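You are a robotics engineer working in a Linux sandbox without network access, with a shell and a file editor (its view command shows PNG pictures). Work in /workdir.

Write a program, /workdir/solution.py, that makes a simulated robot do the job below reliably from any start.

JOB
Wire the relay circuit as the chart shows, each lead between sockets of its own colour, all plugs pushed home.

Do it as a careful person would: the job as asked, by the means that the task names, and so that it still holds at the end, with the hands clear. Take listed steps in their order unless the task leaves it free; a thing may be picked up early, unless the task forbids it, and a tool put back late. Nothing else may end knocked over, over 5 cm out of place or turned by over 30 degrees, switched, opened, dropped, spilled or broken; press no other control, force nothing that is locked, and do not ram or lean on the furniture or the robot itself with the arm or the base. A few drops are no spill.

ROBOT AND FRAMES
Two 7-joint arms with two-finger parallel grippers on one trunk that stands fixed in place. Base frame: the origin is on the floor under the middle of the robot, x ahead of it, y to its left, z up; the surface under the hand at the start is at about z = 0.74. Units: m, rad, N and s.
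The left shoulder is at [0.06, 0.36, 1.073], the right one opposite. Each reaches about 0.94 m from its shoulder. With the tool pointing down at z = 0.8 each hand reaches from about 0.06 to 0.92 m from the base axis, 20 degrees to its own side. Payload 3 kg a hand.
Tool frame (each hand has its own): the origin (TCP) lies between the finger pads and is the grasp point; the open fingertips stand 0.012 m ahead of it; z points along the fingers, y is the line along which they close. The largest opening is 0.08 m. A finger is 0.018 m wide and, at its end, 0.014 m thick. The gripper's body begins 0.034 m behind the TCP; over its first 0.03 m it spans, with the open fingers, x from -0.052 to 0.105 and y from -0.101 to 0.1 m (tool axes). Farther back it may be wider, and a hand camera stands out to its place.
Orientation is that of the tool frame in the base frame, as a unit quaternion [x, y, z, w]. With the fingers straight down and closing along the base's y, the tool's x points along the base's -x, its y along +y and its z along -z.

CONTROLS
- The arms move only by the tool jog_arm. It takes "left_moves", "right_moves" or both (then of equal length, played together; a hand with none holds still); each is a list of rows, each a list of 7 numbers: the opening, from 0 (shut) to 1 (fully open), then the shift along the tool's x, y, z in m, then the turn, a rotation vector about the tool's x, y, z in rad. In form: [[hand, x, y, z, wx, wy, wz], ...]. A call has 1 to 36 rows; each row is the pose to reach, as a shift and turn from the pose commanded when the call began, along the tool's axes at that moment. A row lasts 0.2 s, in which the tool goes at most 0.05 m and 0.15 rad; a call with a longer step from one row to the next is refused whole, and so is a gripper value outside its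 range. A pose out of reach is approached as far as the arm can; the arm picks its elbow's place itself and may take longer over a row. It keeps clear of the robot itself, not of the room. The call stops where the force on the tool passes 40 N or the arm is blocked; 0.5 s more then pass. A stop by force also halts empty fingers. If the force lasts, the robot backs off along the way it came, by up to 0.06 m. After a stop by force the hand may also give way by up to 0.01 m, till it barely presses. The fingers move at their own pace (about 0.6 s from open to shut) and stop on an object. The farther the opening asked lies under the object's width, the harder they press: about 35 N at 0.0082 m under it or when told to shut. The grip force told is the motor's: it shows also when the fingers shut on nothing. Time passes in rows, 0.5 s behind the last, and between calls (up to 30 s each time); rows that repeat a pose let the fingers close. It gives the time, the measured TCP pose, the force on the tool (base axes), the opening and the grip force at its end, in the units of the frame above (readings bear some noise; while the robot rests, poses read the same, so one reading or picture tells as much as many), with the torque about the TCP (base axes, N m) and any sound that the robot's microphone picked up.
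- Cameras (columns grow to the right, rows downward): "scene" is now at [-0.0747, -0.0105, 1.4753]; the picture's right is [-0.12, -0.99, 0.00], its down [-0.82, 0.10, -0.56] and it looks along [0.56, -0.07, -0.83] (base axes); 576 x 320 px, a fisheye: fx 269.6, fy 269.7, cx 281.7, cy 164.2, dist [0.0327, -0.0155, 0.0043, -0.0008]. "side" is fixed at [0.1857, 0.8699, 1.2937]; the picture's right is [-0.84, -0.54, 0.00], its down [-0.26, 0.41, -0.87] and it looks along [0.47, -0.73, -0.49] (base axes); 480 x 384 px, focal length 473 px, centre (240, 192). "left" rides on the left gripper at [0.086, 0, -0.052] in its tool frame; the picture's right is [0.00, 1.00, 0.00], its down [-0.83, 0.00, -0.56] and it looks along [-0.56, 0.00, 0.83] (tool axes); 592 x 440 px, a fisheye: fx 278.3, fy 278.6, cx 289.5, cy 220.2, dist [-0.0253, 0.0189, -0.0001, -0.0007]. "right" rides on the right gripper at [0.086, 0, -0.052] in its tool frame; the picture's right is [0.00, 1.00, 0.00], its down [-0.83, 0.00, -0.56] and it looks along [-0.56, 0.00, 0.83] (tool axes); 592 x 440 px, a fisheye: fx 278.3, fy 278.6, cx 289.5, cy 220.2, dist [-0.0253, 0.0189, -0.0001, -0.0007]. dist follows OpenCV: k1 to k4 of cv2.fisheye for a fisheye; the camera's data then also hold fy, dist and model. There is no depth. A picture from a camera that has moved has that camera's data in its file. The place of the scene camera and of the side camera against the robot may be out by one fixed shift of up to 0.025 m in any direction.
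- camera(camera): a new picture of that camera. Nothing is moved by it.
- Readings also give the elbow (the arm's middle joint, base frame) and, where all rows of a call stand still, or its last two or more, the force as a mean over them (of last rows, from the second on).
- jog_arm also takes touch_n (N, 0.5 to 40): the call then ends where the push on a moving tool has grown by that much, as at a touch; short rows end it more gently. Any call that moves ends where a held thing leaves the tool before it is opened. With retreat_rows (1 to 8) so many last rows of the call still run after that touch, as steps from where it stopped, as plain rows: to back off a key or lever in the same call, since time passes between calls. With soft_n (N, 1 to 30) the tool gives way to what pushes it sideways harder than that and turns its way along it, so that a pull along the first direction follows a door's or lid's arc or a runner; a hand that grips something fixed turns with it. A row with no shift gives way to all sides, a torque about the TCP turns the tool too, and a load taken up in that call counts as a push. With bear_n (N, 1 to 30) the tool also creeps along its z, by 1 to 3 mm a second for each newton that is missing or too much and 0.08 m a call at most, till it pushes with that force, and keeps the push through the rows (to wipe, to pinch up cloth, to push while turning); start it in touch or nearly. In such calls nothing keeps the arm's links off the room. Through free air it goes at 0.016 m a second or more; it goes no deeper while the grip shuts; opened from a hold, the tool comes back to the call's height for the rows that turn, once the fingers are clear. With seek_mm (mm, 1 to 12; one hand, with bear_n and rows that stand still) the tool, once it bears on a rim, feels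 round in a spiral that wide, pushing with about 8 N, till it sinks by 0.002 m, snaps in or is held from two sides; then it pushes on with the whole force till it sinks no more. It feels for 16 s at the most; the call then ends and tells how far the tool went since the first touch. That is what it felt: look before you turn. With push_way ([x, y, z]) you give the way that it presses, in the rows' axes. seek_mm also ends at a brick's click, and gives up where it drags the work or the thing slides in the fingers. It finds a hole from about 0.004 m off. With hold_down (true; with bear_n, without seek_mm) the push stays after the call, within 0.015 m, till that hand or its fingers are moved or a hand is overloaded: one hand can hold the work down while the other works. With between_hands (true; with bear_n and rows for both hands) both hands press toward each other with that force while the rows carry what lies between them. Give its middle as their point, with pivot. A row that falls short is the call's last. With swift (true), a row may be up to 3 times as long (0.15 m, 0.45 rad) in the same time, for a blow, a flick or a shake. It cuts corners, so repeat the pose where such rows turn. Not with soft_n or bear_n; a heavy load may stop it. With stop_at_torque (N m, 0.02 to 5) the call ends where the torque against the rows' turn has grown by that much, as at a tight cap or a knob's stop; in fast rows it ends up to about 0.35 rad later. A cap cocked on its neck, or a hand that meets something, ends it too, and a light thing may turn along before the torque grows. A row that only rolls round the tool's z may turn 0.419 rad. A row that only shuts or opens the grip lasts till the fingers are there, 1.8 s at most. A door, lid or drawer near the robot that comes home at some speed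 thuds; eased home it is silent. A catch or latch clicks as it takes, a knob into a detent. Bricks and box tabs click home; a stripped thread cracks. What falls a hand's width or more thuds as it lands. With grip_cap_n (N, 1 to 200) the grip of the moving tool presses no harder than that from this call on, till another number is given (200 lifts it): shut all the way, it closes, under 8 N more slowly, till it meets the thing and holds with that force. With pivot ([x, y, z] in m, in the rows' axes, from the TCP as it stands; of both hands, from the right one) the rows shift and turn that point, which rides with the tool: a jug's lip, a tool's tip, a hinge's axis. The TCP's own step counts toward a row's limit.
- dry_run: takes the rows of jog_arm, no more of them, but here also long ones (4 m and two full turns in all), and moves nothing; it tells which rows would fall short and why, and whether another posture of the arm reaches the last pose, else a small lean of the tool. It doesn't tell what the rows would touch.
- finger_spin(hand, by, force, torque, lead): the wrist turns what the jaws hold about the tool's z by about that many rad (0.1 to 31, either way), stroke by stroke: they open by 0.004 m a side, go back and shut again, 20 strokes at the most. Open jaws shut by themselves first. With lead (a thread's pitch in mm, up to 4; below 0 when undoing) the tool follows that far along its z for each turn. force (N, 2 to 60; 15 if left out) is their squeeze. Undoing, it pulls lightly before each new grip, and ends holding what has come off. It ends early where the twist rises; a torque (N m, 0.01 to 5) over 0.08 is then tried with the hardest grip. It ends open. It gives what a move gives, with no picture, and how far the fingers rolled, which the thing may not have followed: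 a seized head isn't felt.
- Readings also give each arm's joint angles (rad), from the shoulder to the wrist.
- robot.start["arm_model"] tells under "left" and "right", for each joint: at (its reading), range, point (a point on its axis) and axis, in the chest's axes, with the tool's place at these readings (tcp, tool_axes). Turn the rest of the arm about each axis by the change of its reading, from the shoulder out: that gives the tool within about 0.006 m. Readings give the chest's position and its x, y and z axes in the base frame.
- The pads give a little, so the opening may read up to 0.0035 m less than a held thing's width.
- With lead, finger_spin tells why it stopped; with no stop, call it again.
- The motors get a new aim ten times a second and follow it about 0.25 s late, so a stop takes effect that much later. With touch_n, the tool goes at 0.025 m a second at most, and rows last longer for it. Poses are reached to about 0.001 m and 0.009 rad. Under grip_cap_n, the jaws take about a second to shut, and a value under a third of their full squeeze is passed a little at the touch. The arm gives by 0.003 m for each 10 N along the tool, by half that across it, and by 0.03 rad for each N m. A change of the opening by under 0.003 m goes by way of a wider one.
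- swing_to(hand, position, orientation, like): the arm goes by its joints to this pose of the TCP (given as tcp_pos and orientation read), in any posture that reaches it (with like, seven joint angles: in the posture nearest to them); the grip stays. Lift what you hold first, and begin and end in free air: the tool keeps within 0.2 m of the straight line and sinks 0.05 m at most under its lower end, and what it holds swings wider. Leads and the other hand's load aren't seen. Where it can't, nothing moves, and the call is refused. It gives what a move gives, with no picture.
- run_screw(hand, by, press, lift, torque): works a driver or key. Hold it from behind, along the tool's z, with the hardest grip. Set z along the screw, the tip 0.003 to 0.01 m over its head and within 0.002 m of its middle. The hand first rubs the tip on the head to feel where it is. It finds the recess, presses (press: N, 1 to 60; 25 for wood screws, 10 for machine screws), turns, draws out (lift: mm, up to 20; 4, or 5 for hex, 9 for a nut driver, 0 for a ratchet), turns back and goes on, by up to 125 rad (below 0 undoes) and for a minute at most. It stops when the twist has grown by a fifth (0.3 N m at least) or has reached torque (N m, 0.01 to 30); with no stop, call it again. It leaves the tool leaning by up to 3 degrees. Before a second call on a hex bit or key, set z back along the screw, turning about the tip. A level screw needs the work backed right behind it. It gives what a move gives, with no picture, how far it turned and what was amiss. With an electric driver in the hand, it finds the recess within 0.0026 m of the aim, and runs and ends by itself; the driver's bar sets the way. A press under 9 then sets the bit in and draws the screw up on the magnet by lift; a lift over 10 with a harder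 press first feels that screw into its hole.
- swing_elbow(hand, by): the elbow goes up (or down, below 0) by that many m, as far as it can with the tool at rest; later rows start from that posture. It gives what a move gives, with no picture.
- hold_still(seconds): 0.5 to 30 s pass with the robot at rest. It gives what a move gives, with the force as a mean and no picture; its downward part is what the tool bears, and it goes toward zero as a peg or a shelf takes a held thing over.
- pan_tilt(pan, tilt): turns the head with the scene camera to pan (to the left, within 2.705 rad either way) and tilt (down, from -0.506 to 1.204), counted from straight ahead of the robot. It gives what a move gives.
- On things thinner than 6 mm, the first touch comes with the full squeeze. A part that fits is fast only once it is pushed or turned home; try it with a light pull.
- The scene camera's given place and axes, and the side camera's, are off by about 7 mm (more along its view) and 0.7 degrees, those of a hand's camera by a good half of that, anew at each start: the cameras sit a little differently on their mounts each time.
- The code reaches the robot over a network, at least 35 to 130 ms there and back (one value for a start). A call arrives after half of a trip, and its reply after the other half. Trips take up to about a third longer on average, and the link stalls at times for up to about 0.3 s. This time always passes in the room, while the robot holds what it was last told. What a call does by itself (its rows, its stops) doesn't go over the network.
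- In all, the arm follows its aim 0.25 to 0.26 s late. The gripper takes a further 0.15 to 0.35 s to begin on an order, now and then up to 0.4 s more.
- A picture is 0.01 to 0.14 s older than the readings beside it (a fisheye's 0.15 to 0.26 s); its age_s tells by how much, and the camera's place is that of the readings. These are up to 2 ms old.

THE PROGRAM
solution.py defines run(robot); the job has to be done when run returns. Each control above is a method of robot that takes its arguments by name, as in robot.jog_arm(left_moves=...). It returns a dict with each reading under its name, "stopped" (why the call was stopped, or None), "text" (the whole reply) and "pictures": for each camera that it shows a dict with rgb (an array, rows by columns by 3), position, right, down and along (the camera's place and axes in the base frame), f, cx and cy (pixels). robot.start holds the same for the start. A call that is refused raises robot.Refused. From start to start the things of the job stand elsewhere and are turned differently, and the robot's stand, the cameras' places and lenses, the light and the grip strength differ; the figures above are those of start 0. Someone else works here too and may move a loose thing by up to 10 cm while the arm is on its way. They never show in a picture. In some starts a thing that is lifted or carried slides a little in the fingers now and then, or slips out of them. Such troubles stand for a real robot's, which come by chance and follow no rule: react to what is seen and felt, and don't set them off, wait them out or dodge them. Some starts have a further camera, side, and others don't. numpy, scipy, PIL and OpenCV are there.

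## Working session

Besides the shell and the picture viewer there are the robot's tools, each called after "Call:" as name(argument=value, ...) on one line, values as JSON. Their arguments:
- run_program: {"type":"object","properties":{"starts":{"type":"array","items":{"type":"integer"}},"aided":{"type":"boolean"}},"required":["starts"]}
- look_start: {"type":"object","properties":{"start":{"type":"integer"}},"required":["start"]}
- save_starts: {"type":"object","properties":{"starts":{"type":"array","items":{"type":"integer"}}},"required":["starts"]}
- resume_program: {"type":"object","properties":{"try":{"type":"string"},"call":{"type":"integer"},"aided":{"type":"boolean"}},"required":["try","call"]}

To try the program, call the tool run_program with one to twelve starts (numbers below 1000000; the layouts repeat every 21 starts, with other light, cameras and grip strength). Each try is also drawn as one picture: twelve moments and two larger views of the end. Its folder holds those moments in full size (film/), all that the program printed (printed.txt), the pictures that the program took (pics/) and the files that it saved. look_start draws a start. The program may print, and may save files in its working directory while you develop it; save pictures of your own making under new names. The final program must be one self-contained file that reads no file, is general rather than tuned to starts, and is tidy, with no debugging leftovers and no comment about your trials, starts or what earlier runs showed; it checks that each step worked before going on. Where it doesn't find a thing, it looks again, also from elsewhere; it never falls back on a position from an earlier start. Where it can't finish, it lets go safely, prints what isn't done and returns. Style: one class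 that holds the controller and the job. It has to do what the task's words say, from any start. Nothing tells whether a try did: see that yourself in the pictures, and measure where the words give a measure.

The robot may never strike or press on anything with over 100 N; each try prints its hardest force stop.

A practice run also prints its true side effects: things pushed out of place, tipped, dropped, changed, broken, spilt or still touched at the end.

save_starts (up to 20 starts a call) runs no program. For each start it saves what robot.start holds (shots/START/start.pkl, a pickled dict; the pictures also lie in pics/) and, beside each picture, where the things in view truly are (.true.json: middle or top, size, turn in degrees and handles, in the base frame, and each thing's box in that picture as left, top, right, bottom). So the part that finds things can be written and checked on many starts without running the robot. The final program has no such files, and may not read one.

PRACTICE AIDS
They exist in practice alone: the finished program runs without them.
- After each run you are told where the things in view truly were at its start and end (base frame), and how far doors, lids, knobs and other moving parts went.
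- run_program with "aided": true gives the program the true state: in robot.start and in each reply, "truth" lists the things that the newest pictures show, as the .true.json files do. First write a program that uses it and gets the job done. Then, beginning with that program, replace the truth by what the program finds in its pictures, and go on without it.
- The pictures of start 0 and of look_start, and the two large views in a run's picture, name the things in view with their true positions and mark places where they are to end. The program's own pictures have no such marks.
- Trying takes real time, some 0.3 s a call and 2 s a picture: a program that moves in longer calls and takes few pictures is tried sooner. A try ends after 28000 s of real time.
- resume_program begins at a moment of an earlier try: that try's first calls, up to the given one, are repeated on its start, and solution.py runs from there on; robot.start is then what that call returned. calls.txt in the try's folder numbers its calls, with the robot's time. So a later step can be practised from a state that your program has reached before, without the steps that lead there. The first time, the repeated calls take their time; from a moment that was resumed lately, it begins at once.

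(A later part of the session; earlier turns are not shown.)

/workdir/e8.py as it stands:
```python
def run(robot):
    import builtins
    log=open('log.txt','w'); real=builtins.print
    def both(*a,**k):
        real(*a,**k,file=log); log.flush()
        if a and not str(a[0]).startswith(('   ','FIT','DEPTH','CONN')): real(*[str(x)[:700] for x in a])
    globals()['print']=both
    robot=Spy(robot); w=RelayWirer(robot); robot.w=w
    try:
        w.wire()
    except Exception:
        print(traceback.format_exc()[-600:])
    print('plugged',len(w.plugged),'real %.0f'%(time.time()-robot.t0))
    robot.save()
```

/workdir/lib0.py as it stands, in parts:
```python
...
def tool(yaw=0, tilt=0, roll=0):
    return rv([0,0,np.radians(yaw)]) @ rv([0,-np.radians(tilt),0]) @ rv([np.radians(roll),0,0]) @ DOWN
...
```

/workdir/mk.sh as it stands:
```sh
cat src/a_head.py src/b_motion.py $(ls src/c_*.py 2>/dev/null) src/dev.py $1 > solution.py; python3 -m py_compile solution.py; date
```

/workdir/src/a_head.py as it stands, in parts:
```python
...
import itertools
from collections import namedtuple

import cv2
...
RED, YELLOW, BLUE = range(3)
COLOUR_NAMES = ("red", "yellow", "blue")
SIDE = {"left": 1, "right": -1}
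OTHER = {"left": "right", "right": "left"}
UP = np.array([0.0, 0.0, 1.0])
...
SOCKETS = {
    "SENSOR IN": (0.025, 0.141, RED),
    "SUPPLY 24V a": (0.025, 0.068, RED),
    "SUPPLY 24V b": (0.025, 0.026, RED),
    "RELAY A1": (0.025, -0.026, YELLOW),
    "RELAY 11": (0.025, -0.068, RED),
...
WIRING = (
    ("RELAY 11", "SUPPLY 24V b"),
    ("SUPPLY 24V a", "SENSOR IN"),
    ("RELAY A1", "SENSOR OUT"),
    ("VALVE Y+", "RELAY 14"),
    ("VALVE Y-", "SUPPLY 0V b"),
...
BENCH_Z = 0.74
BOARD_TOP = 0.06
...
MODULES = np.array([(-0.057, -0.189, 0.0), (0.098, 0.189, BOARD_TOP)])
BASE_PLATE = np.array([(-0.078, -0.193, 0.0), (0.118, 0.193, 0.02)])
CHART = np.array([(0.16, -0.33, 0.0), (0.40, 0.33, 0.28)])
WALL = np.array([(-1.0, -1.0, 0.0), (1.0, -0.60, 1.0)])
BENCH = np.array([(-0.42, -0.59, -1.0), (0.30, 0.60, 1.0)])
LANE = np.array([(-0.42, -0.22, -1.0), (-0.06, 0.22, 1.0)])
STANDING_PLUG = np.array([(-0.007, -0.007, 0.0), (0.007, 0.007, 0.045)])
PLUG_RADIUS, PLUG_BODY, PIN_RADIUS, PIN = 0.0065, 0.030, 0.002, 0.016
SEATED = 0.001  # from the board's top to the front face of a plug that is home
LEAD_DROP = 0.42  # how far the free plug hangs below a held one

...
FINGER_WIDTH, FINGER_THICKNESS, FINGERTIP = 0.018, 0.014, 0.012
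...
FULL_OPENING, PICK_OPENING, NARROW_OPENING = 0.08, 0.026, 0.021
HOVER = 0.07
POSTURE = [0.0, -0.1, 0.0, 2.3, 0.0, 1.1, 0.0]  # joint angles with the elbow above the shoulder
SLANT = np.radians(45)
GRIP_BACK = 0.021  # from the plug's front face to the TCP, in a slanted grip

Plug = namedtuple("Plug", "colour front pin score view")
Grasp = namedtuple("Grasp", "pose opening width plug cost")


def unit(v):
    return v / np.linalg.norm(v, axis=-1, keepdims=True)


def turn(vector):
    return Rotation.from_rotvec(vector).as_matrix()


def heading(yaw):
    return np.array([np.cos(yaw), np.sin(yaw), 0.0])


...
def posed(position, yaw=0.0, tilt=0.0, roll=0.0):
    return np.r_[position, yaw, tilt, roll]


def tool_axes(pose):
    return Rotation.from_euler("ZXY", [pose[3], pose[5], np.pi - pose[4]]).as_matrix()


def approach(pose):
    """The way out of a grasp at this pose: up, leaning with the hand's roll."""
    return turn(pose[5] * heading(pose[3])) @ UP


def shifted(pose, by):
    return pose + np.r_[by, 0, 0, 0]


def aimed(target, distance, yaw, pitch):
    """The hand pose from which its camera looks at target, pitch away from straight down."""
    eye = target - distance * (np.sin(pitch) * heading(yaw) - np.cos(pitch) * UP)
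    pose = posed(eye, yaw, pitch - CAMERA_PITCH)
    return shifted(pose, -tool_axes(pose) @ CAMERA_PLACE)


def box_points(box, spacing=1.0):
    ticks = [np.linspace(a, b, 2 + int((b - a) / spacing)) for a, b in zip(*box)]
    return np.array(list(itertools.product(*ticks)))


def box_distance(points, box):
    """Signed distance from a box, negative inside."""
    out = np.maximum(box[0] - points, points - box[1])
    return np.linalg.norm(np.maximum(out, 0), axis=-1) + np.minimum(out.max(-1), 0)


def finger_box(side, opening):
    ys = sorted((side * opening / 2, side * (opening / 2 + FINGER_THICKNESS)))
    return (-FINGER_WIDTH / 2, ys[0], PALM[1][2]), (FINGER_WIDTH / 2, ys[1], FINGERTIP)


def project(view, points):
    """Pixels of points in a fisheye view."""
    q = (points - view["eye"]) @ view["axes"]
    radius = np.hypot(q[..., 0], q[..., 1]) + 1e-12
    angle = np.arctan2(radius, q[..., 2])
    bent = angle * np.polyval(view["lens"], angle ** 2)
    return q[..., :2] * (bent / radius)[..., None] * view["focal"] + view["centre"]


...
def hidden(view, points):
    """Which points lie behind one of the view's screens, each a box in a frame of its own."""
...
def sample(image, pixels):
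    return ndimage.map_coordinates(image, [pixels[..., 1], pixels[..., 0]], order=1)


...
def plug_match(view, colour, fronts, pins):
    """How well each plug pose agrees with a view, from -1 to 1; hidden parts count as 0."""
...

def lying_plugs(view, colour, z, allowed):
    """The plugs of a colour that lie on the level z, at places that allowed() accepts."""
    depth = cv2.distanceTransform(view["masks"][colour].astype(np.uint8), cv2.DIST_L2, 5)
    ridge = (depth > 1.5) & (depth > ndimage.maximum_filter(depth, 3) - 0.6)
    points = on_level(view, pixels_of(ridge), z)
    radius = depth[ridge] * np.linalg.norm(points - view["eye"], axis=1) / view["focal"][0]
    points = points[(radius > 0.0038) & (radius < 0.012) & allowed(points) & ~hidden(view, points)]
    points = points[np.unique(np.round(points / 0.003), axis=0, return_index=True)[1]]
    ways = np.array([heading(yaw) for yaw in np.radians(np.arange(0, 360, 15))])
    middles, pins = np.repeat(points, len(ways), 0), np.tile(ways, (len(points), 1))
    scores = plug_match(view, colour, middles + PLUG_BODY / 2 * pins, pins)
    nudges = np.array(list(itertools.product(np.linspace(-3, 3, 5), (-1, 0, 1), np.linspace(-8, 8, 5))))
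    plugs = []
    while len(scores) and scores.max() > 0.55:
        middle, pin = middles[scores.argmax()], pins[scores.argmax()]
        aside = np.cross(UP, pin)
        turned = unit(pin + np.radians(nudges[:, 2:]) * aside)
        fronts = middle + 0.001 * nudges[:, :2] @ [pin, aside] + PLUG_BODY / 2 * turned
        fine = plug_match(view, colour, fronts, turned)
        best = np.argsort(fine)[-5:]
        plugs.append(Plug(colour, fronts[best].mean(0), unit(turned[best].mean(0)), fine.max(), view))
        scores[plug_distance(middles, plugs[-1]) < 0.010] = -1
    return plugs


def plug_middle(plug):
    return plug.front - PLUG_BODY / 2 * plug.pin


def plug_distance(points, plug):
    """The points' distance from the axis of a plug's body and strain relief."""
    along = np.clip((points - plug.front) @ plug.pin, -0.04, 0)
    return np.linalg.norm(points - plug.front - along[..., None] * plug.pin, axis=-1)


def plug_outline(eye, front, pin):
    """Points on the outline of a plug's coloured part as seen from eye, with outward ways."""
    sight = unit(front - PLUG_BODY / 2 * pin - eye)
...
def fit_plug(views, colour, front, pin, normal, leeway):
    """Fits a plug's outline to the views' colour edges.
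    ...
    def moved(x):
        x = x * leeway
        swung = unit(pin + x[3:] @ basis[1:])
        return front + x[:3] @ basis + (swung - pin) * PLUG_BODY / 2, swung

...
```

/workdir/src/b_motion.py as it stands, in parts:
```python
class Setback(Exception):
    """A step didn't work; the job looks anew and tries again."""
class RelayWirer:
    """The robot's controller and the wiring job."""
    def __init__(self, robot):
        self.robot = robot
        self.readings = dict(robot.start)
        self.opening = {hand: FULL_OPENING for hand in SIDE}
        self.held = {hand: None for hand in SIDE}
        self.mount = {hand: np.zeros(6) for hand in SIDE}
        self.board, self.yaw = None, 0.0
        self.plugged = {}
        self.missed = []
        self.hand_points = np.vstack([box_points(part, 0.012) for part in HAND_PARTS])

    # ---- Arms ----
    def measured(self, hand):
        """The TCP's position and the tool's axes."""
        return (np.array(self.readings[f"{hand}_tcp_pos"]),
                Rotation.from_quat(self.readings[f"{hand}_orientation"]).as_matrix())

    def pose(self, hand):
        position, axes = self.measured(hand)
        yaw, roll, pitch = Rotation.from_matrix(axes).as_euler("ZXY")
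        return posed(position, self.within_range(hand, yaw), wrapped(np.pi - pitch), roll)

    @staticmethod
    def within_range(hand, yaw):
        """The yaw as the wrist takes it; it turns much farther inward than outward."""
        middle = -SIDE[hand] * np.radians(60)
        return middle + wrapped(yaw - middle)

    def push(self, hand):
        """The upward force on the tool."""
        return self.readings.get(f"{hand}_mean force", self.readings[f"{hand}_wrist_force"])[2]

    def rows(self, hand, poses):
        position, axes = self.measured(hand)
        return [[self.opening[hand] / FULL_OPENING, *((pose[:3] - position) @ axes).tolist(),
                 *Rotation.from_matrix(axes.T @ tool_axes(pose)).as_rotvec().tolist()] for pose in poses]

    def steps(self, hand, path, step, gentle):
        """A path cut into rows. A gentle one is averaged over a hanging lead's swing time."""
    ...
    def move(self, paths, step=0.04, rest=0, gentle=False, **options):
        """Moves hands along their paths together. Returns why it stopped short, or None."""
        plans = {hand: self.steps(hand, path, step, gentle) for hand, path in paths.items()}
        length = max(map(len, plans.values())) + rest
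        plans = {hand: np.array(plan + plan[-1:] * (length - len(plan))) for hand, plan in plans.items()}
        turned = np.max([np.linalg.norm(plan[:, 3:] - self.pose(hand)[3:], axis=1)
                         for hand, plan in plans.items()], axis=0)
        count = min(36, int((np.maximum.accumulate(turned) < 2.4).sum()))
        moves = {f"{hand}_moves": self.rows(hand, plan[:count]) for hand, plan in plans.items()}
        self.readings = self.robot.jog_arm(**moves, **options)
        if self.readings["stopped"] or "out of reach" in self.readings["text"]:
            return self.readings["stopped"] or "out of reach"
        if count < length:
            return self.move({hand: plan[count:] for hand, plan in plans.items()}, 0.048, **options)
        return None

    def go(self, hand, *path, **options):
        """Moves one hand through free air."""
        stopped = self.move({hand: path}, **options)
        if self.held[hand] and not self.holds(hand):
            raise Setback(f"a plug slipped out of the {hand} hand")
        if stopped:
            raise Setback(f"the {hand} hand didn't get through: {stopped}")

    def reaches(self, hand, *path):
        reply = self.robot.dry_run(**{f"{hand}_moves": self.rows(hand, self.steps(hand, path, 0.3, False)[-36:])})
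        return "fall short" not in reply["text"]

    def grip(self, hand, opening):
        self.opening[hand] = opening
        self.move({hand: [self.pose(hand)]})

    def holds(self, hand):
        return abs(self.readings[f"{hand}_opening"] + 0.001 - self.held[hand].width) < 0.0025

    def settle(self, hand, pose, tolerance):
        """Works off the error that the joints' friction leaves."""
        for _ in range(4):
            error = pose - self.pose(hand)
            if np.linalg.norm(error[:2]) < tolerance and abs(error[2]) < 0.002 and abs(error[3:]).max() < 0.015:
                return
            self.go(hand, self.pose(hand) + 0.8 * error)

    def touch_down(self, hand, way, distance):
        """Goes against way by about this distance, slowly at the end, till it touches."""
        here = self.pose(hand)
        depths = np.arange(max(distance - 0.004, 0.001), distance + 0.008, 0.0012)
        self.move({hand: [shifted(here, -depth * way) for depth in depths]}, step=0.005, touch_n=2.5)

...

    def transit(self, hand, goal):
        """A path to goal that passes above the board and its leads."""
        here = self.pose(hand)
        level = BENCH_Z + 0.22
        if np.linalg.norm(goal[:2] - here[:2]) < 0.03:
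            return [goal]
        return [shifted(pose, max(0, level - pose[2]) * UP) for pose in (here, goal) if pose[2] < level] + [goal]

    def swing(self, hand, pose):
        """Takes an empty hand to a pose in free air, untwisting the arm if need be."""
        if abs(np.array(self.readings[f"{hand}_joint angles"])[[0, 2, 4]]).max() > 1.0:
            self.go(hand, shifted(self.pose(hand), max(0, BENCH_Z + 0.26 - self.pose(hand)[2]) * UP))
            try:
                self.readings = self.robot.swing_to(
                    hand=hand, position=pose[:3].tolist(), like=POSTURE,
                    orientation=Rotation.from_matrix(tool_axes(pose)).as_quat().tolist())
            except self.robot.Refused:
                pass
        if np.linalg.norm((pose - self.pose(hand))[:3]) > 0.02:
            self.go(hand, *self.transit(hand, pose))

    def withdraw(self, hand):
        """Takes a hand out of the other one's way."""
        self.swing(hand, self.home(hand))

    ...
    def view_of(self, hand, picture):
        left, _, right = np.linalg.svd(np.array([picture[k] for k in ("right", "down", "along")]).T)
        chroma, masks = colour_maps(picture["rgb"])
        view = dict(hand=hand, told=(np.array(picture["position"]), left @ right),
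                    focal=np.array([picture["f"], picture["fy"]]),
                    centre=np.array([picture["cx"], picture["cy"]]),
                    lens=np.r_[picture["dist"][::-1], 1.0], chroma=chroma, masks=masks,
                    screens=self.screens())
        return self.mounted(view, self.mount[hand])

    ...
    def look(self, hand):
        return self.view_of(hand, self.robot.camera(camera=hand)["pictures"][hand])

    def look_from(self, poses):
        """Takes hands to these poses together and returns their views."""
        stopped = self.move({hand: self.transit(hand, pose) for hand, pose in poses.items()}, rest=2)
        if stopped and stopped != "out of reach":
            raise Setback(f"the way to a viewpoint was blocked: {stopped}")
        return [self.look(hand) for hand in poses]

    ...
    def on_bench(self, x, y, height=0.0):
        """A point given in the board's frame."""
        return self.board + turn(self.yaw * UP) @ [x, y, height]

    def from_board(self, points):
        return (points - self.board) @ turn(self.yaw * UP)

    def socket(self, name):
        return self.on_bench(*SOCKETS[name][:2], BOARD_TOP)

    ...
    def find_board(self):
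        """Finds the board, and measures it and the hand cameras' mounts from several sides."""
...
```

View /workdir/v/a.png

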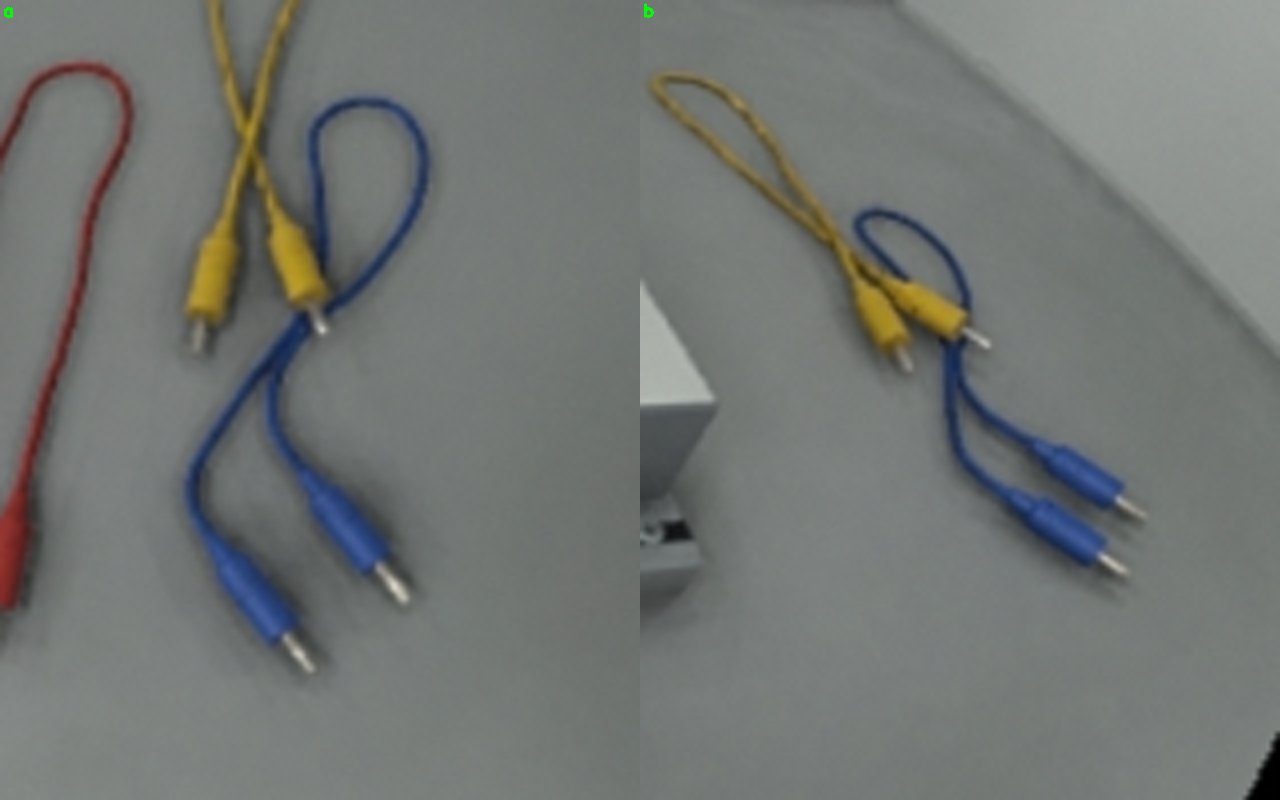

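```bash
cd /workdir && mkdir -p old/v1 && cp src/*.py old/v1/ && python3 - <<'E'
s=open('src/a_head.py').read()
s=s.replace('''BENCH = np.array([(-0.42, -0.59, -1.0), (0.30, 0.60, 1.0)])''','''BENCH = np.array([(-0.42, -0.59, -1.0), (0.30, 0.62, 1.0)])''')
s=s.replace('''HOVER = 0.07
POSTURE = [0.0, -0.1, 0.0, 2.3, 0.0, 1.1, 0.0]  # joint angles with the elbow above the shoulder
SLANT = np.radians(45)
GRIP_BACK = 0.021  # from the plug's front face to the TCP, in a slanted grip

Plug = namedtuple("Plug", "colour front pin score view")
Grasp = namedtuple("Grasp", "pose opening width plug cost")
''','''HOVER = 0.07
SHOULDER = np.array([0.06, 0.36, 1.073])
POSTURE = (0.0, -0.1, 0.0, 2.3, 0.0, 1.1, 0.0)  # joint angles with the elbow above the shoulder
EASY_TILT = np.radians(-15)  # keeps the wrist well bent
SLANT = np.radians(45)
PATIENCE = 10  # setbacks in a row before the job is given up

Plug = namedtuple("Plug", "colour front pin score view")
Hold = namedtuple("Hold", "back opening")  # back: from the plug's front face to the TCP
Grasp = namedtuple("Grasp", "hand pose hold plug cost")
Seat = namedtuple("Seat", "pose joints grasp")

SLANTED_HOLDS = (Hold(0.024, PICK_OPENING), Hold(0.024, NARROW_OPENING))
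BODY_HOLDS = (Hold(0.015, PICK_OPENING), Hold(0.015, NARROW_OPENING), Hold(0.022, NARROW_OPENING))
PIN_HOLD = Hold(-0.0115, 0.012)
''')
s=s.replace('''def project(view, points):''','''def fingertips(opening):
    """Points on the ends of both fingers, in the tool frame."""
    return np.array([(x, side * (opening / 2 + y), FINGERTIP) for side in (1, -1)
                     for x in np.linspace(-0.5, 0.5, 7) * FINGER_WIDTH
                     for y in np.linspace(0, FINGER_THICKNESS, 6)])


def resting(pose, opening):
    """The pose, moved along its approach till the fingertips rest on the bench."""
    lowest = pose[2] + (fingertips(opening) @ tool_axes(pose)[2]).min()
    return shifted(pose, (BENCH_Z - lowest) / np.cos(pose[5]) * approach(pose))


def project(view, points):''')
s=s.replace('''def lying_plugs(view, colour, z, allowed):''','''def coloured(view, colour, points):
    """Which points are seen to have this colour."""
    return (sample(view["masks"][colour].astype(np.float32), project(view, points)) > 0.5) & ~hidden(view, points)


def is_plug(plug):
    """Tells a whole plug from one cut by the picture's edge, and from cables that cross or run together."""
    view, sight = plug.view, unit(plug.front - plug.view["eye"])
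    across = unit(np.cross(plug.pin, sight))
    body = (plug.front - np.linspace(0.003, 0.027, 9)[:, None, None] * plug.pin
            + np.linspace(-0.005, 0.005, 7)[:, None] * across)
    ahead = PLUG_RADIUS * abs(plug.pin @ sight) + np.array([0.003, 0.006])
    beside_pin = (plug.front + ahead[:, None, None, None] * np.cross(sight, across)
                  + np.outer([1, -1], np.linspace(0, 0.012, 13))[..., None] * across)
    forked = coloured(view, plug.colour, beside_pin).any(-1).all()
    in_picture = sample(view["lit"], project(view, plug.front[None] + PIN / 2 * plug.pin))[0]
    return in_picture and not forked and coloured(view, plug.colour, body).mean() > 0.94


def lying_plugs(view, colour, z, allowed):''')
s=s.replace('''        scores[plug_distance(middles, plugs[-1]) < 0.010] = -1
    return plugs
''','''        scores[plug_distance(middles, plugs[-1]) < 0.010] = -1
    return [plug for plug in plugs if plug.score > 0.66 and is_plug(plug)]


def mark_pin(plug):
    """Adds a plug's colourless pin to its view's map of what a finger can't be set down on."""
    view = plug.view
    ends = project(view, plug.front + np.outer([0.003, PIN - 0.003], plug.pin))
    width = 0.007 * view["focal"][0] / np.linalg.norm(plug.front - view["eye"])
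    cv2.line(view["litter"], *(tuple(end) for end in np.round(ends).astype(int).tolist()), 1.0, round(width))


def litter_at(view, points):
    """The share of these places on the bench that leads cover."""
    return sample(view["litter"], project(view, points * (1, 1, 0) + (BENCH_Z + 0.005) * UP)).mean()
''')
open('src/a_head.py','w').write(s)

s=open('src/b_motion.py').read()
s=s.replace('''        self.missed = []
''','''        self.missed = []
        self.popped = False
''')
s=s.replace('''    def push(self, hand):
        """The upward force on the tool."""
        return self.readings.get(f"{hand}_mean force", self.readings[f"{hand}_wrist_force"])[2]

''','''    @staticmethod
    def from_shoulder(hand, point):
        """The level way from a shoulder to a point."""
        return (point - SHOULDER * (1, SIDE[hand], 1)) * (1, 1, 0)

    def heard(self, sound):
        return sound in str(self.readings.get("heard"))

''')
s=s.replace('''        self.readings = self.robot.jog_arm(**moves, **options)
''','''        self.readings = self.robot.jog_arm(**moves, **options)
        self.popped |= self.heard("pop")
''')
a=s.index('    def grip(self'); b=s.index('    def settle(')
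s=s[:a]+'''    def grip(self, hand, opening):
        """Works the fingers; a jolt against the bench may halt them once."""
        self.opening[hand] = opening
        if self.move({hand: [self.pose(hand)]}):
            self.move({hand: [self.pose(hand)]})

    def holds(self, hand):
        width = 2 * (PIN_RADIUS if self.held[hand].hold == PIN_HOLD else PLUG_RADIUS)
        return abs(self.readings[f"{hand}_opening"] + 0.001 - width) < 0.0025

'''+s[b:]
a=s.index('    def touch_down('); b=s.index('    def transit(')
s=s[:a]+'''    def lower(self, hand, goal, beyond):
        """Lowers the hand to a pose, slowly at the end, and on by so much unless it touches.

        Returns how far above the pose it ends.
        """
        here, way = self.pose(hand), approach(goal)
        height = (here - goal)[:3] @ way
        depths = np.arange(height + beyond, max(height - 0.005, 0), -0.0012)[::-1]
        self.move({hand: [shifted(here, -depth * way) for depth in depths]}, step=0.005, touch_n=2.5)
        return (self.pose(hand) - goal)[:3] @ way

    def home(self, hand):
        return posed([0.52, self.board[1] + 0.40 * SIDE[hand], BENCH_Z + 0.30], 0, EASY_TILT)

    def aloft(self, hand, position, yaw):
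        """A pose for carrying, at or near a position.

        Close to the shoulder the tool leans, or the arm would fold and swing its elbow out.
        """
        way = self.from_shoulder(hand, position)
        distance, bearing = np.linalg.norm(way), np.arctan2(way[1], way[0]) - yaw
        lean = np.clip(2.5 * (0.60 - distance), 0, 0.6)
        return posed(position - max(0, distance - 0.60) * unit(way), yaw,
                     -lean * np.cos(bearing), -lean * np.sin(bearing))

'''+s[b:]
a=s.index('    def swing('); b=s.index('    def withdraw(')
s=s[:a]+'''    def swing(self, hand, pose, posture=POSTURE):
        """Takes an empty hand to a pose in free air, with the arm near a posture."""
        twist = abs(np.subtract(self.readings[f"{hand}_joint angles"], posture))[[0, 2, 4]]
        if (twist < (0.45, 1.0, 1.0)).all():
            if np.linalg.norm(pose - self.pose(hand)) < 0.03 or not self.move({hand: self.transit(hand, pose)}):
                return
        if self.pose(hand)[2] < BENCH_Z + 0.24:
            self.move({hand: [shifted(self.pose(hand), (BENCH_Z + 0.26 - self.pose(hand)[2]) * UP)]})
        try:
            self.readings = self.robot.swing_to(
                hand=hand, position=pose[:3].tolist(), like=list(posture),
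                orientation=Rotation.from_matrix(tool_axes(pose)).as_quat().tolist())
        except self.robot.Refused:
            pass
        if np.linalg.norm((pose - self.pose(hand))[:3]) > 0.02:
            self.go(hand, *self.transit(hand, pose))

'''+s[b:]
s=s.replace('''chroma=chroma, masks=masks,
                    screens=self.screens())''','''chroma=chroma, masks=masks,
                    litter=masks.any(0).astype(np.float32), lit=picture["rgb"].max(2) > 12,
                    screens=self.screens())''')
open('src/b_motion.py','w').write(s)
E
cat > src/c_job.py <<'E'

    # ---- Loose plugs ----

    def plugs_in(self, views, colours=(RED, YELLOW, BLUE)):
        """The plugs lying on the bench, each as its best view shows it."""
        found = []
        for view in views:
            def allowed(points):
                local = self.from_board(points)
                return ((box_distance(local, BENCH) < 0) & (box_distance(local, CHART) > 0)
                        & (np.linalg.norm(points - view["eye"], axis=1) < 0.56))

            for colour in colours:
                found += lying_plugs(view, colour, BENCH_Z + PLUG_RADIUS, allowed)
        plugs = []
        for plug in sorted(found, key=lambda p: 0.3 * np.linalg.norm(p.front - p.view["eye"]) - p.score):
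            mark_pin(plug)
            if all(plug_distance(plug_middle(plug), other) > 0.009 for other in plugs):
                plugs.append(plug)
        return plugs

    def in_lane(self, plug):
        return box_distance(self.from_board(plug_middle(plug)), LANE) < 0

    def misses(self, plug):
        """The holds that were tried in vain on a plug lying here."""
        return [hold for place, hold in self.missed if np.linalg.norm(place - plug.front) < 0.012]

    def strangers(self, plugs, colour):
        """The plugs of other colours in the lane, but for those that can't be had."""
        return [plug for plug in plugs if self.in_lane(plug) and plug.colour != colour and len(self.misses(plug)) < 3]

    def survey(self, colour):
        """The plugs on the bench; if none has this colour, both hands look from more places."""
        for hand in SIDE:
            self.withdraw(hand)
        views = []
        for spots in ([(-0.19, 0.24, 14), (0.0, 0.36, 23)], [(-0.24, 0.40, 5), (-0.05, 0.24, 10), (0.10, 0.42, 30)]):
            for x, y, pitch in spots:
                views += self.look_from({hand: aimed(self.on_bench(x, y * side), 0.38, self.yaw, np.radians(pitch))
                                         for hand, side in SIDE.items()})
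            plugs = self.plugs_in(views)
            if any(plug.colour == colour for plug in plugs):
                return plugs
        raise Setback(f"no loose {COLOUR_NAMES[colour]} plug is to be seen")

    def lane_plugs(self, y, colour, count):
        """The lane's plugs of a colour, and its strangers; it looks twice for the expected count."""
        hand = "left" if self.on_bench(-0.2, y)[1] > 0 else "right"
        self.withdraw(OTHER[hand])
        views = []
        for x, aside, pitch in ((-0.14, 0.0, 24), (-0.17, 0.08, 5)):
            pose = aimed(self.on_bench(x, y + aside * SIDE[hand]), 0.36, self.yaw, np.radians(pitch))
            self.swing(hand, pose)
            views += self.look_from({hand: pose})
            plugs = self.plugs_in(views)
            own = [plug for plug in plugs if plug.colour == colour and self.in_lane(plug)]
            if len(own) == count:
                break
        return own, self.strangers(plugs, colour)

    # ---- Picking up ----

    def clearance(self, pose, opening):
        """How far the hand at this pose stays from the board, its plugs, the chart and the wall."""
        fingers = [box_points(finger_box(side, opening), 0.012) for side in (1, -1)]
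        points = self.from_board(pose[:3] + np.vstack([self.hand_points, *fingers]) @ tool_axes(pose).T)
        boxes = [MODULES, BASE_PLATE, CHART, WALL]
        boxes += [STANDING_PLUG * (2, 2, 1.6) + self.from_board(self.socket(name)) for name in self.plugged]
        return min(box_distance(points, box).min() for box in boxes)

    def grasp_at(self, hand, plug, hold, skew, tilt, roll):
        """A grasp with the fingertips on the bench; its cost says how awkward it is."""
        yaw = self.within_range(hand, np.arctan2(-plug.pin[1], -plug.pin[0]) + skew)
        pose = resting(posed(plug.front - hold.back * plug.pin, yaw, tilt, roll), hold.opening)
        axes, misses = tool_axes(pose), self.misses(plug)
        wrist_reach = np.linalg.norm(self.from_shoulder(hand, pose[:3] - 0.2 * axes[:, 2]))
        cost = (6 * litter_at(plug.view, pose[:3] + fingertips(hold.opening) @ axes.T) - 20 * hold.opening
                + 2 * abs(skew) + 5 * abs(roll) + 0.8 * abs(tilt - EASY_TILT) + 0.3 * abs(yaw + 0.3 * SIDE[hand])
                + wrist_reach + 6 * max(0, 0.40 - wrist_reach) + 0.5 * (hold == PIN_HOLD)
                + 0.5 * len(misses) + 0.5 * misses.count(hold) - 2 * plug.score)
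        return Grasp(hand, pose, hold, plug, cost)

    def grasps(self, hand, plug, slanted):
        """The ways to grip a plug: slanted for plugging it in, or else just to move it."""
        if slanted:
            return [self.grasp_at(hand, plug, hold, 0, -SLANT, 0) for hold in SLANTED_HOLDS]
        tilts = np.radians([-15, 0, -30, 20])
        options = itertools.product(BODY_HOLDS, np.radians([0, -15, 15]), tilts, np.radians([0, 9, -9, 12, -12, 14, -14]))
        return [self.grasp_at(hand, plug, *option) for option in [*options, *((PIN_HOLD, 0, tilt, 0) for tilt in tilts[:2])]]

    def choose(self, plugs, slanted, hands, goal):
        """The best grasp that is clear of things and within reach, for a plug bound for goal, or None."""
        grasps = [grasp for plug in plugs for hand in hands for grasp in self.grasps(hand, plug, slanted)]
        tried = set()
        for grasp in sorted(grasps, key=lambda g: g.cost + np.linalg.norm(self.from_shoulder(g.hand, goal))):
            kind = (grasp.hand, *grasp.plug.front, *grasp.pose[3:5])
            if kind in tried or self.clearance(grasp.pose, grasp.hold.opening) < 0.0025:
                continue
            tried.add(kind)
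            self.withdraw(OTHER[grasp.hand])
            hover = shifted(grasp.pose, HOVER * approach(grasp.pose))
            if self.reaches(grasp.hand, *self.transit(grasp.hand, hover), grasp.pose):
                return grasp
        return None

    def look_closely(self, grasp):
        """Hovers over a grasp and plans it anew from a close view, following a plug that has moved."""
        hand = grasp.hand
        for _ in range(3):
            self.opening[hand] = 0.05
            self.go(hand, *self.transit(hand, shifted(grasp.pose, HOVER * approach(grasp.pose))), rest=2)
            view = self.look(hand)
            gap, plug = min(((np.linalg.norm(plug.front - grasp.plug.front), plug)
                             for plug in self.plugs_in([view], [grasp.plug.colour])),
                            key=lambda pair: pair[0], default=(np.inf, None))
            if gap > 0.12:
                break
            front, pin, _ = fit_plug([view], plug.colour, plug.front, plug.pin, UP,
                                     np.array([0.004, 0.004, 0.001, 0.2, 0.05]))
            plug = plug._replace(front=front, pin=unit(pin * (1, 1, 0)))
            grasp = self.choose([plug], grasp.hold in SLANTED_HOLDS, [hand], front)
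            if grasp is None:
                break
            if gap < 0.02:
                return grasp
        raise Setback("a plug can't be gripped where it was seen")

    def pick(self, grasp):
        """Grips a lying plug and lifts it a little. Returns the hand."""
        hand = grasp.hand
        self.missed.append((grasp.plug.front, None))
        grasp = self.look_closely(grasp)
        self.missed[-1] = (grasp.plug.front, grasp.hold)
        above = shifted(grasp.pose, 0.025 * approach(grasp.pose))
        self.opening[hand] = grasp.hold.opening
        self.go(hand, above, rest=1)
        self.settle(hand, above, 0.0015)
        steep = abs(grasp.pose[4:]).sum() > 0.3  # only a corner of the pads is then level with the plug
        if self.lower(hand, grasp.pose, 0.006 if steep else -0.0013) > 0.0045:
            self.go(hand, above)
            if grasp.hold not in SLANTED_HOLDS:
                self.shove(hand, grasp.plug)
            raise Setback("the fingers met something above the bench")
        self.grip(hand, 0)
        self.held[hand] = grasp._replace(pose=self.pose(hand))
        if not self.holds(hand):
            raise Setback("the fingers didn't close on the plug")
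        self.missed.pop()
        self.go(hand, shifted(self.pose(hand), 0.06 * approach(grasp.pose)), step=0.02)
        return hand

    def shove(self, hand, plug):
        """Pushes a plug back by its pin, out from beside its neighbour."""
        flank = plug.front - np.linspace(0, PLUG_BODY, 9)[:, None] * plug.pin
        aside = min((np.cross(UP, plug.pin), np.cross(plug.pin, UP)),
                    key=lambda way: litter_at(plug.view, flank + 0.016 * way))
        start, end = (self.grasp_at(hand, plug._replace(front=plug.front + 0.011 * aside), Hold(back, 0), 0, 0, 0).pose
                      for back in (-PIN - 0.016, 0.025))
        if min(self.clearance(start, 0), self.clearance(end, 0)) > 0.003:
            self.opening[hand] = 0
            self.go(hand, shifted(start, 0.025 * UP), rest=3)
            if self.lower(hand, start, -0.002) < 0.005:
                self.move({hand: [shifted(end, 0.002 * UP)]}, step=0.005, touch_n=4)
            self.go(hand, shifted(self.pose(hand), 0.05 * UP))

    def take(self, plugs, goal):
        """Picks up one of these plugs, to move its lead toward goal. Returns the hand."""
        grasp = self.choose(plugs, False, SIDE, goal)
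        if grasp is None:
            self.missed += [(plug.front, None) for plug in plugs]
            raise Setback("no plug of the lead can be gripped")
        return self.pick(grasp)

    def in_hand(self, hand):
        """The held plug's front face and pin in the tool frame, as it lay when it was gripped."""
        grasp = self.held[hand]
        axes = tool_axes(grasp.pose)
        return (grasp.plug.front - grasp.pose[:3]) @ axes * (1, 0, 1), unit(grasp.plug.pin @ axes * (1, 0, 1))

    # ---- Laying out ----

    def release(self, hand):
        self.held[hand] = None
        self.grip(hand, NARROW_OPENING)

    def set_down(self, hand, x, y, yaw, *path):
        """Carries the held plug along a path and lays it on the bench with its pin toward the robot."""
        tilt = min(self.held[hand].pose[4], EASY_TILT)
        pose = resting(posed(self.on_bench(x, y), self.yaw + yaw, tilt), 2 * PLUG_RADIUS)
        self.go(hand, *path, shifted(pose, 0.025 * UP), step=0.03)
        self.lower(hand, pose, -0.002)
        self.release(hand)
        self.go(hand, shifted(self.pose(hand), 0.05 * UP))

    def lay_out(self, hand, x, tail_y, head_y):
        """Lifts the held lead till it hangs and lays it down as a U that opens toward the robot."""
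        grasp, here = self.held[hand], self.pose(hand)
        x += grasp.hold.back - 0.015

        def over(ahead, share, height):
            pose = self.aloft(hand, self.on_bench(x + ahead, tail_y + share * (head_y - tail_y), height), self.yaw)
            droop = np.sin(np.clip(grasp.pose[4] - pose[4], -0.5, 1.0))
            return shifted(pose, 0.045 * droop * UP)

        place = self.from_board(here[:3])
        top = self.aloft(hand, self.on_bench(min(place[0], -0.1), place[1], LEAD_DROP + 0.06), here[3])
        self.go(hand, shifted(here, 0.12 * UP), top)
        self.go(hand, over(-0.105, 0, LEAD_DROP + 0.04), gentle=True, rest=2)
        self.robot.camera(camera="scene")
        self.go(hand, over(-0.105, 0, LEAD_DROP - 0.015), step=0.02, rest=2)
        splay = 0.25 * np.sign(tail_y - head_y)
        self.set_down(hand, x, head_y, splay, over(-0.045, 0, 0.35), over(0.025, 0.85, 0.16))

    def draw_out(self, hand, name):
        """Lays the held plug down as far in front of a socket as a lead plugged in there reaches."""
        x, y = SOCKETS[name][:2]
        self.set_down(hand, x - 0.255, y, 0, *(self.aloft(hand, self.on_bench(x + ahead, y, height), self.yaw)
                                               for ahead, height in ((-0.12, 0.33), (-0.22, 0.20))))

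    def park(self, plugs, others):
        """Moves the lead of one of these plugs toward the bench's left front corner, away from the wall."""
        places = [self.from_board(plug.front)[:2] for plug in others if not self.in_lane(plug)]
        y = max((0.28, 0.32, 0.36), key=lambda y: min(
            (np.linalg.norm(place - (-0.17, y + 0.05)) for place in places), default=0))
        if self.take(plugs, self.on_bench(-0.27, y)) == "left":
            self.lay_out("left", -0.27, y + 0.10, y)
        else:
            self.lay_out("right", -0.26, 0.14, 0.04)

    @staticmethod
    def staging(name):
        """Where across the lane the two plugs of a lead for this socket are laid."""
        y = SOCKETS[name][1]
        return np.clip(y + 0.02 * np.sign(y), -0.145, 0.145), y - 0.14 * np.sign(y)

    def stage(self, name):
        """Clears the lane and lays a lead of a socket's colour out in it."""
        colour = SOCKETS[name][2]
        for _ in range(6):
            plugs = self.survey(colour)
            own = [plug for plug in plugs if plug.colour == colour]
            crowd = [plug for plug in own if self.in_lane(plug)]
            in_way = self.strangers(plugs, colour) or (crowd if len(crowd) > 2 else [])
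            if not in_way:
                hand = self.take(crowd or own, self.on_bench(-0.26, SOCKETS[name][1]))
                return self.lay_out(hand, -0.26, *self.staging(name))
            self.park(in_way, plugs)
        raise Setback("the bench in front of the board isn't clear")

    def take_head(self, name):
        """Picks up a plug of the lead that is laid out, ready to go into a socket. Returns the hand."""
        tail_y, head_y = self.staging(name)
        plugs, strangers = self.lane_plugs((tail_y + head_y) / 2, SOCKETS[name][2], 2)
        if len(plugs) != 2 or strangers:
            raise Setback("the lead doesn't lie alone in front of the board")
        for plug in sorted(plugs, key=lambda plug: abs(self.from_board(plug.front)[1] - head_y)):
            grasp = self.choose([plug], True, SIDE, self.socket(name))
            if grasp:
                return self.pick(grasp)
        raise Setback("the lead doesn't lie as it should")

    def take_tail(self, anchor, name):
        """Picks up the free plug of the lead in anchor, ready to go into a socket. Returns the hand."""
        for attempt in range(3):
            plugs, _ = self.lane_plugs(SOCKETS[anchor][1], SOCKETS[anchor][2], 1)
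            if len(plugs) != 1 or len(self.misses(plugs[0])) > 2 or self.popped:
                break
            grasp = self.choose(plugs, True, SIDE, self.socket(name))
            if grasp and len(self.misses(plugs[0])) < 2:
                return self.pick(grasp)
            grasp = attempt < 2 and self.choose(plugs, False, SIDE, self.socket(anchor))
            if not grasp:
                break
            self.draw_out(self.pick(grasp), anchor)
        self.unplug(anchor)
        raise Setback("the lead's free plug couldn't be had")

    # ---- Plugging in ----

    def station(self, name):
        """The pose in front of a socket where the held plug points down and is measured."""
        return posed(self.on_bench(-0.11, SOCKETS[name][1], 0.18), self.yaw, SLANT)

    def measure_grip(self, hand, colour, attempt):
        """The held plug's front face and pin in the tool frame, as both cameras show them."""
        helper, fits = OTHER[hand], []
        for angle in np.roll([115, 100, 127], -attempt):
            pose = aimed(self.pose(hand)[:3], 0.30, self.yaw + SIDE[hand] * np.radians(angle), np.radians(76))
            if self.reaches(helper, pose):
                views = self.look_from({helper: pose}) + [self.look(hand)]
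                if not self.holds(hand):
                    raise Setback(f"a plug slipped out of the {hand} hand")
                fits.append(self.fit_held(hand, colour, views, *self.in_hand(hand)))
                print("FIT", fits[-1][0], np.degrees(np.arctan2(fits[-1][1][0], fits[-1][1][2])), fits[-1][2])
                if fits[-1][2] >= 22:
                    break
        self.withdraw(helper)
        front, pin, fitted = max(fits, key=lambda fit: fit[2], default=(None, None, 0))
        if fitted < 14:
            raise Setback("the held plug can't be made out")
        return front, pin

    def fit_held(self, hand, colour, views, front, pin):
        """The held plug's pose in the tool frame, and how many outline points fit in the first view."""
        position, axes = self.measured(hand)
        middle, aside = front - PLUG_BODY / 2 * pin, np.cross([0, 1, 0], pin)
        grid = np.array(list(itertools.product(np.arange(-12, 13, 2.0), np.arange(-8, 9, 2.0), np.arange(-24, 25, 6.0))))
        pins = unit(pin + np.tan(np.radians(grid[:, 2:])) * aside)
        fronts = middle + 0.001 * grid[:, :2] @ [pin, aside] + PLUG_BODY / 2 * pins
        scores = sum(plug_match(view, colour, position + fronts @ axes.T, pins @ axes.T) for view in views)
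        best = np.argmax(scores - 0.001 * np.linalg.norm(grid * (1, 1, 0.3), axis=1))
        front, pin, fitted = fit_plug(views, colour, position + axes @ fronts[best], axes @ pins[best], axes[:, 1],
                                      np.array([0.004, 0.004, 0.001, 0.15, 0.03]))
        return (front - position) @ axes * (1, 0, 1), unit(pin @ axes * (1, 0, 1)), fitted[0]

    def seated_pose(self, name, front, pin):
        """The pose in which the hand holds its plug upright and home in a socket."""
        lean = np.arctan2(pin[0], pin[2])
        pose = posed(self.socket(name) - PIN * UP, self.yaw, np.clip(lean, *np.radians([30, 52])))
        pose = shifted(pose, -tool_axes(pose) @ (front + PIN * pin))
        lowest = pose[2] + (fingertips(0) @ tool_axes(pose)[2]).min()
        if abs(lean - pose[4]) > np.radians(4) or front @ pin > 0.031 or lowest < self.socket(name)[2] + 0.001:
            raise Setback("the plug sits badly in the fingers")
        return pose

    def way_in(self, hand, seated, loop_behind):
        """A path to just above a socket; a detour over the back row leaves the lead's slack there."""
        above, y = shifted(seated, 0.065 * UP), self.from_board(seated[:3])[1]
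        for far in (0.11, 0.08, 0.05) if loop_behind else ():
            path = [posed(self.on_bench(x, y, height), *seated[3:5])
                    for x, height in ((-0.04, 0.31), (far, 0.31), (far, 0.18))]
            path.append(shifted(seated, 0.10 * UP))
            if self.reaches(hand, *(shifted(pose, 0.015 * heading(self.yaw)) for pose in path)):
                return path
        return [above]

    def sweep(self, hand, seated):
        """Clears a socket of cables by circling the pin just above it."""
        low = shifted(seated, (PIN + 0.0015) * UP)
        turns = np.linspace(0, 3 * np.pi, 19)
        self.move({hand: [shifted(low, 0.009 * min(1, angle / np.pi) * heading(angle)) for angle in turns]},
                  step=0.005, touch_n=4)
        self.go(hand, shifted(self.pose(hand), 0.015 * UP))

    def push_home(self, hand, seated):
        """Feels for the hole and pushes the plug in. Tells if it snapped home."""
        start = shifted(seated, (PIN + 0.003) * UP)
        self.go(hand, start, step=0.01)
        self.settle(hand, start, 0.0006)
        self.move({hand: [self.pose(hand)]}, rest=2, bear_n=16, seek_mm=4,
                  push_way=(-UP @ self.measured(hand)[1]).tolist())
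        print("DEPTH", (self.pose(hand) - seated)[:3], self.readings.get("heard"))
        return self.heard("snap") and self.pose(hand)[2] - seated[2] < 0.004

    def plug_in(self, hand, name, loop_behind):
        """Turns the held plug pin down, pushes it home in a socket and lets go."""
        here = self.pose(hand)
        path = [posed(np.r_[here[:2], BENCH_Z + 0.12], here[3], -SLANT / 2)]
        for attempt in range(3):
            self.go(hand, *path, self.station(name), step=0.03)
            seated = self.seated_pose(name, *self.measure_grip(hand, SOCKETS[name][2], attempt))
            self.go(hand, *self.way_in(hand, seated, loop_behind), shifted(seated, (PIN + 0.02) * UP), step=0.03)
            if self.popped:
                raise Setback("the lead's other plug was pulled loose")
            if attempt:
                self.sweep(hand, seated)
            if self.push_home(hand, seated):
                break
            self.go(hand, shifted(self.pose(hand), 0.03 * UP), step=0.005)
            self.popped = False
            path = [shifted(seated, 0.08 * UP)]
        else:
            raise Setback(f"the plug didn't go home in {name}")
        self.plugged[name] = Seat(self.pose(hand), self.readings[f"{hand}_joint angles"], self.held[hand])
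        self.release(hand)
        back = -0.05 * tool_axes(seated)[:, 2]
        self.go(hand, shifted(self.pose(hand), back), shifted(self.pose(hand), 2 * back + 0.11 * UP), step=0.025)

    def unplug(self, name):
        """Draws a plug out of its socket and lays its lead out again."""
        pose, joints, grasp = self.plugged[name]
        hand, back = grasp.hand, -0.05 * tool_axes(pose)[:, 2]
        self.withdraw(OTHER[hand])
        self.swing(hand, shifted(pose, 2 * back + 0.11 * UP), joints)
        self.opening[hand] = PICK_OPENING
        self.go(hand, shifted(pose, back))
        self.go(hand, pose, step=0.01)
        self.settle(hand, pose, 0.001)
        self.grip(hand, 0)
        self.held[hand] = grasp
        del self.plugged[name]
        self.go(hand, shifted(self.pose(hand), (PIN + 0.01) * UP), step=0.003)
        self.lay_out(hand, -0.26, *self.staging(name))

    # ---- The job ----

    def connect(self, ends):
        """Joins two sockets with a lead of their colour."""
        if not any(name in self.plugged for name in ends):
            self.stage(ends[0])
            self.popped = False
            self.plug_in(self.take_head(ends[0]), ends[0], False)
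        anchor, other = ends if ends[0] in self.plugged else ends[::-1]
        self.plug_in(self.take_tail(anchor, other), other, SOCKETS[anchor][0] > 0)

    def inspect(self):
        """Looks at the board and forgets each plug that no view shows standing in its socket."""
        unseen = list(self.plugged)
        hand = "left" if self.board[1] > 0 else "right"
        self.withdraw(OTHER[hand])
        for y, yaw, pitch in ((0.0, 0, 50), (0.09, -20, 40), (-0.09, 20, 40), (0.0, -30 * SIDE[hand], 60)):
            self.swing(hand, aimed(self.on_bench(0, y, BOARD_TOP), 0.3, self.yaw + np.radians(yaw), np.radians(pitch)))
            view, = self.look_from({hand: self.pose(hand)})
            view["screens"] = []
            unseen = [name for name in unseen if coloured(
                view, SOCKETS[name][2], self.socket(name) + np.linspace(0.01, 0.03, 11)[:, None] * UP).mean() < 0.7]
            if not unseen:
                return
        for name in unseen:
            del self.plugged[name]
        raise Setback(f"no plug stands in {', '.join(unseen)}")

    def recover(self, name):
        """Empties the hands, laying a held plug down in front of a socket, and raises them."""
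        for hand in SIDE:
            if self.held[hand] and self.holds(hand):
                with suppress(Setback):
                    if self.pose(hand)[2] < BENCH_Z + 0.15:
                        self.go(hand, shifted(self.pose(hand), 0.06 * UP), step=0.01)
                    self.withdraw(OTHER[hand])
                    self.draw_out(hand, name)
            if self.opening[hand] == 0:
                self.release(hand)
        for hand in SIDE:
            with suppress(Setback):
                self.withdraw(hand)

    def missing(self):
        return [ends for ends in WIRING if not all(name in self.plugged for name in ends)]

    def wire(self):
        """Makes the chart's connections one after another and ends with the hands clear."""
        self.find_board()
        setbacks = Counter()
        while self.missing() and setbacks[self.missing()[0]] < PATIENCE:
            ends = self.missing()[0]
            try:
                self.connect(ends)
                self.inspect()
                print("CONNECTED", ends)
            except (Setback, self.robot.Refused) as setback:
                print(f"{ends[0]} to {ends[1]}: {setback}")
                setbacks[ends] += 1
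                self.recover(max(ends, key=lambda name: name in self.plugged))
        for hand in SIDE:
            self.withdraw(hand)
E
python3 - <<'E'
s=open('/workdir/src/a_head.py').read()
s=s.replace("from collections import namedtuple\n","from collections import Counter, namedtuple\nfrom contextlib import suppress\n")
s=s.replace("SEATED = 0.001  # from the board's top to the front face of a plug that is home\n","")
s=s.replace("setbacks in a row before the job is given up","setbacks with one connection before the job is given up")
open('/workdir/src/a_head.py','w').write(s)
E
sh mk.sh e8.py; python3 - <<'E'
exec(open('/workdir/solution.py').read())
w=RelayWirer.__new__(RelayWirer)
for h,p,yaw in (('right',[0.28,-0.08,1.2],0),('left',[0.28,0.5,1.2],0),('left',[0.35,0.1,1.2],1.0),('right',[0.45,-0.45,1.2],-1.)):
    q=w.aloft(h,np.array(p),yaw); print(q, -0.2*tool_axes(q)[:,2], unit(w.from_shoulder(h,np.array(p))))
import pickle
B=pickle.load(open('/workdir/boards.pkl','rb')); print(str(B)[:1500])
E
```

```text
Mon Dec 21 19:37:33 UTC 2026
[ 0.28   -0.08    1.2     0.     -0.3707 -0.4718] [0.0725 0.0847 0.1661] [0.6178 0.7863 0.    ]
[ 0.28    0.5     1.2     0.     -0.5062 -0.3221] [0.097  0.0554 0.1659] [0.8437 0.5369 0.    ]
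[0.35   0.1    1.2    1.     0.0839 0.5196] [ 0.0742 -0.0676  0.173 ] [ 0.7446 -0.6675  0.    ]
[ 0.45   -0.45    1.2    -1.     -0.3574 -0.3488] [ 0.0917 -0.0243  0.1761] [ 0.9744 -0.2249  0.    ]
{0: (np.float64(11.908727050310494), array([0.6496, 0.0735]), np.float64(0.006400670211815201)), 1: (np.float64(11.968009501734144), array([0.6467, 0.0167]), np.float64(-0.005049449397867032)), 2: (np.float64(10.735776457000325), array([0.6523, 0.0065]), np.float64(0.004600976156067869)), 3: (np.float64(11.825259253096341), array([0.6969, 0.0168]), np.float64(-0.0064880512120495505)), 4: (np.float64(11.827808801064489), array([ 0.6451, -0.0296]), np.float64(0.004835172905052812)), 5: (np.float64(10.909448867430541), array([ 0.6432, -0.0256]), np.float64(-0.004060823042482544)), 6: (np.float64(9.257649186183372), array([ 0.646 , -0.0738]), np.float64(0.00015972778304056153)), 7: (np.float64(11.479435366864426), array([ 0.641 , -0.0378]), np.float64(5.596121811840148e-05)), 8: (np.float64(11.91908939315225), array([ 0.6449, -0.032 ]), np.float64(-0.00028528913519042384)), 9: (np.float64(10.903844785752035), array([ 0.6474, -0.0866]), np.float64(-0.0014327953051006066)), 10: (np.float64(11.80294375150151), array([ 0.6536, -0.0801]), np.float64(-0.004796360920919644)), 11: (np.float64(11.636032939096157), array([ 0.6437, -0.0814]), np.float64(0.002567460817154998)), 12: (np.float64(11.875130264413757), array([0.6444, 0.0728]), np.float64(-0.00032295902483250036)), 13: (np.float64(11.975521551189798), array([ 0.6417, -0.0386]), np.float64(-0.0011367047229667022)), 14: (np.float64(11.888394327640277), array([0.7495, 0.0199]), np.float64(0.004053662277898577)), 15: (np.float64(10.96
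```

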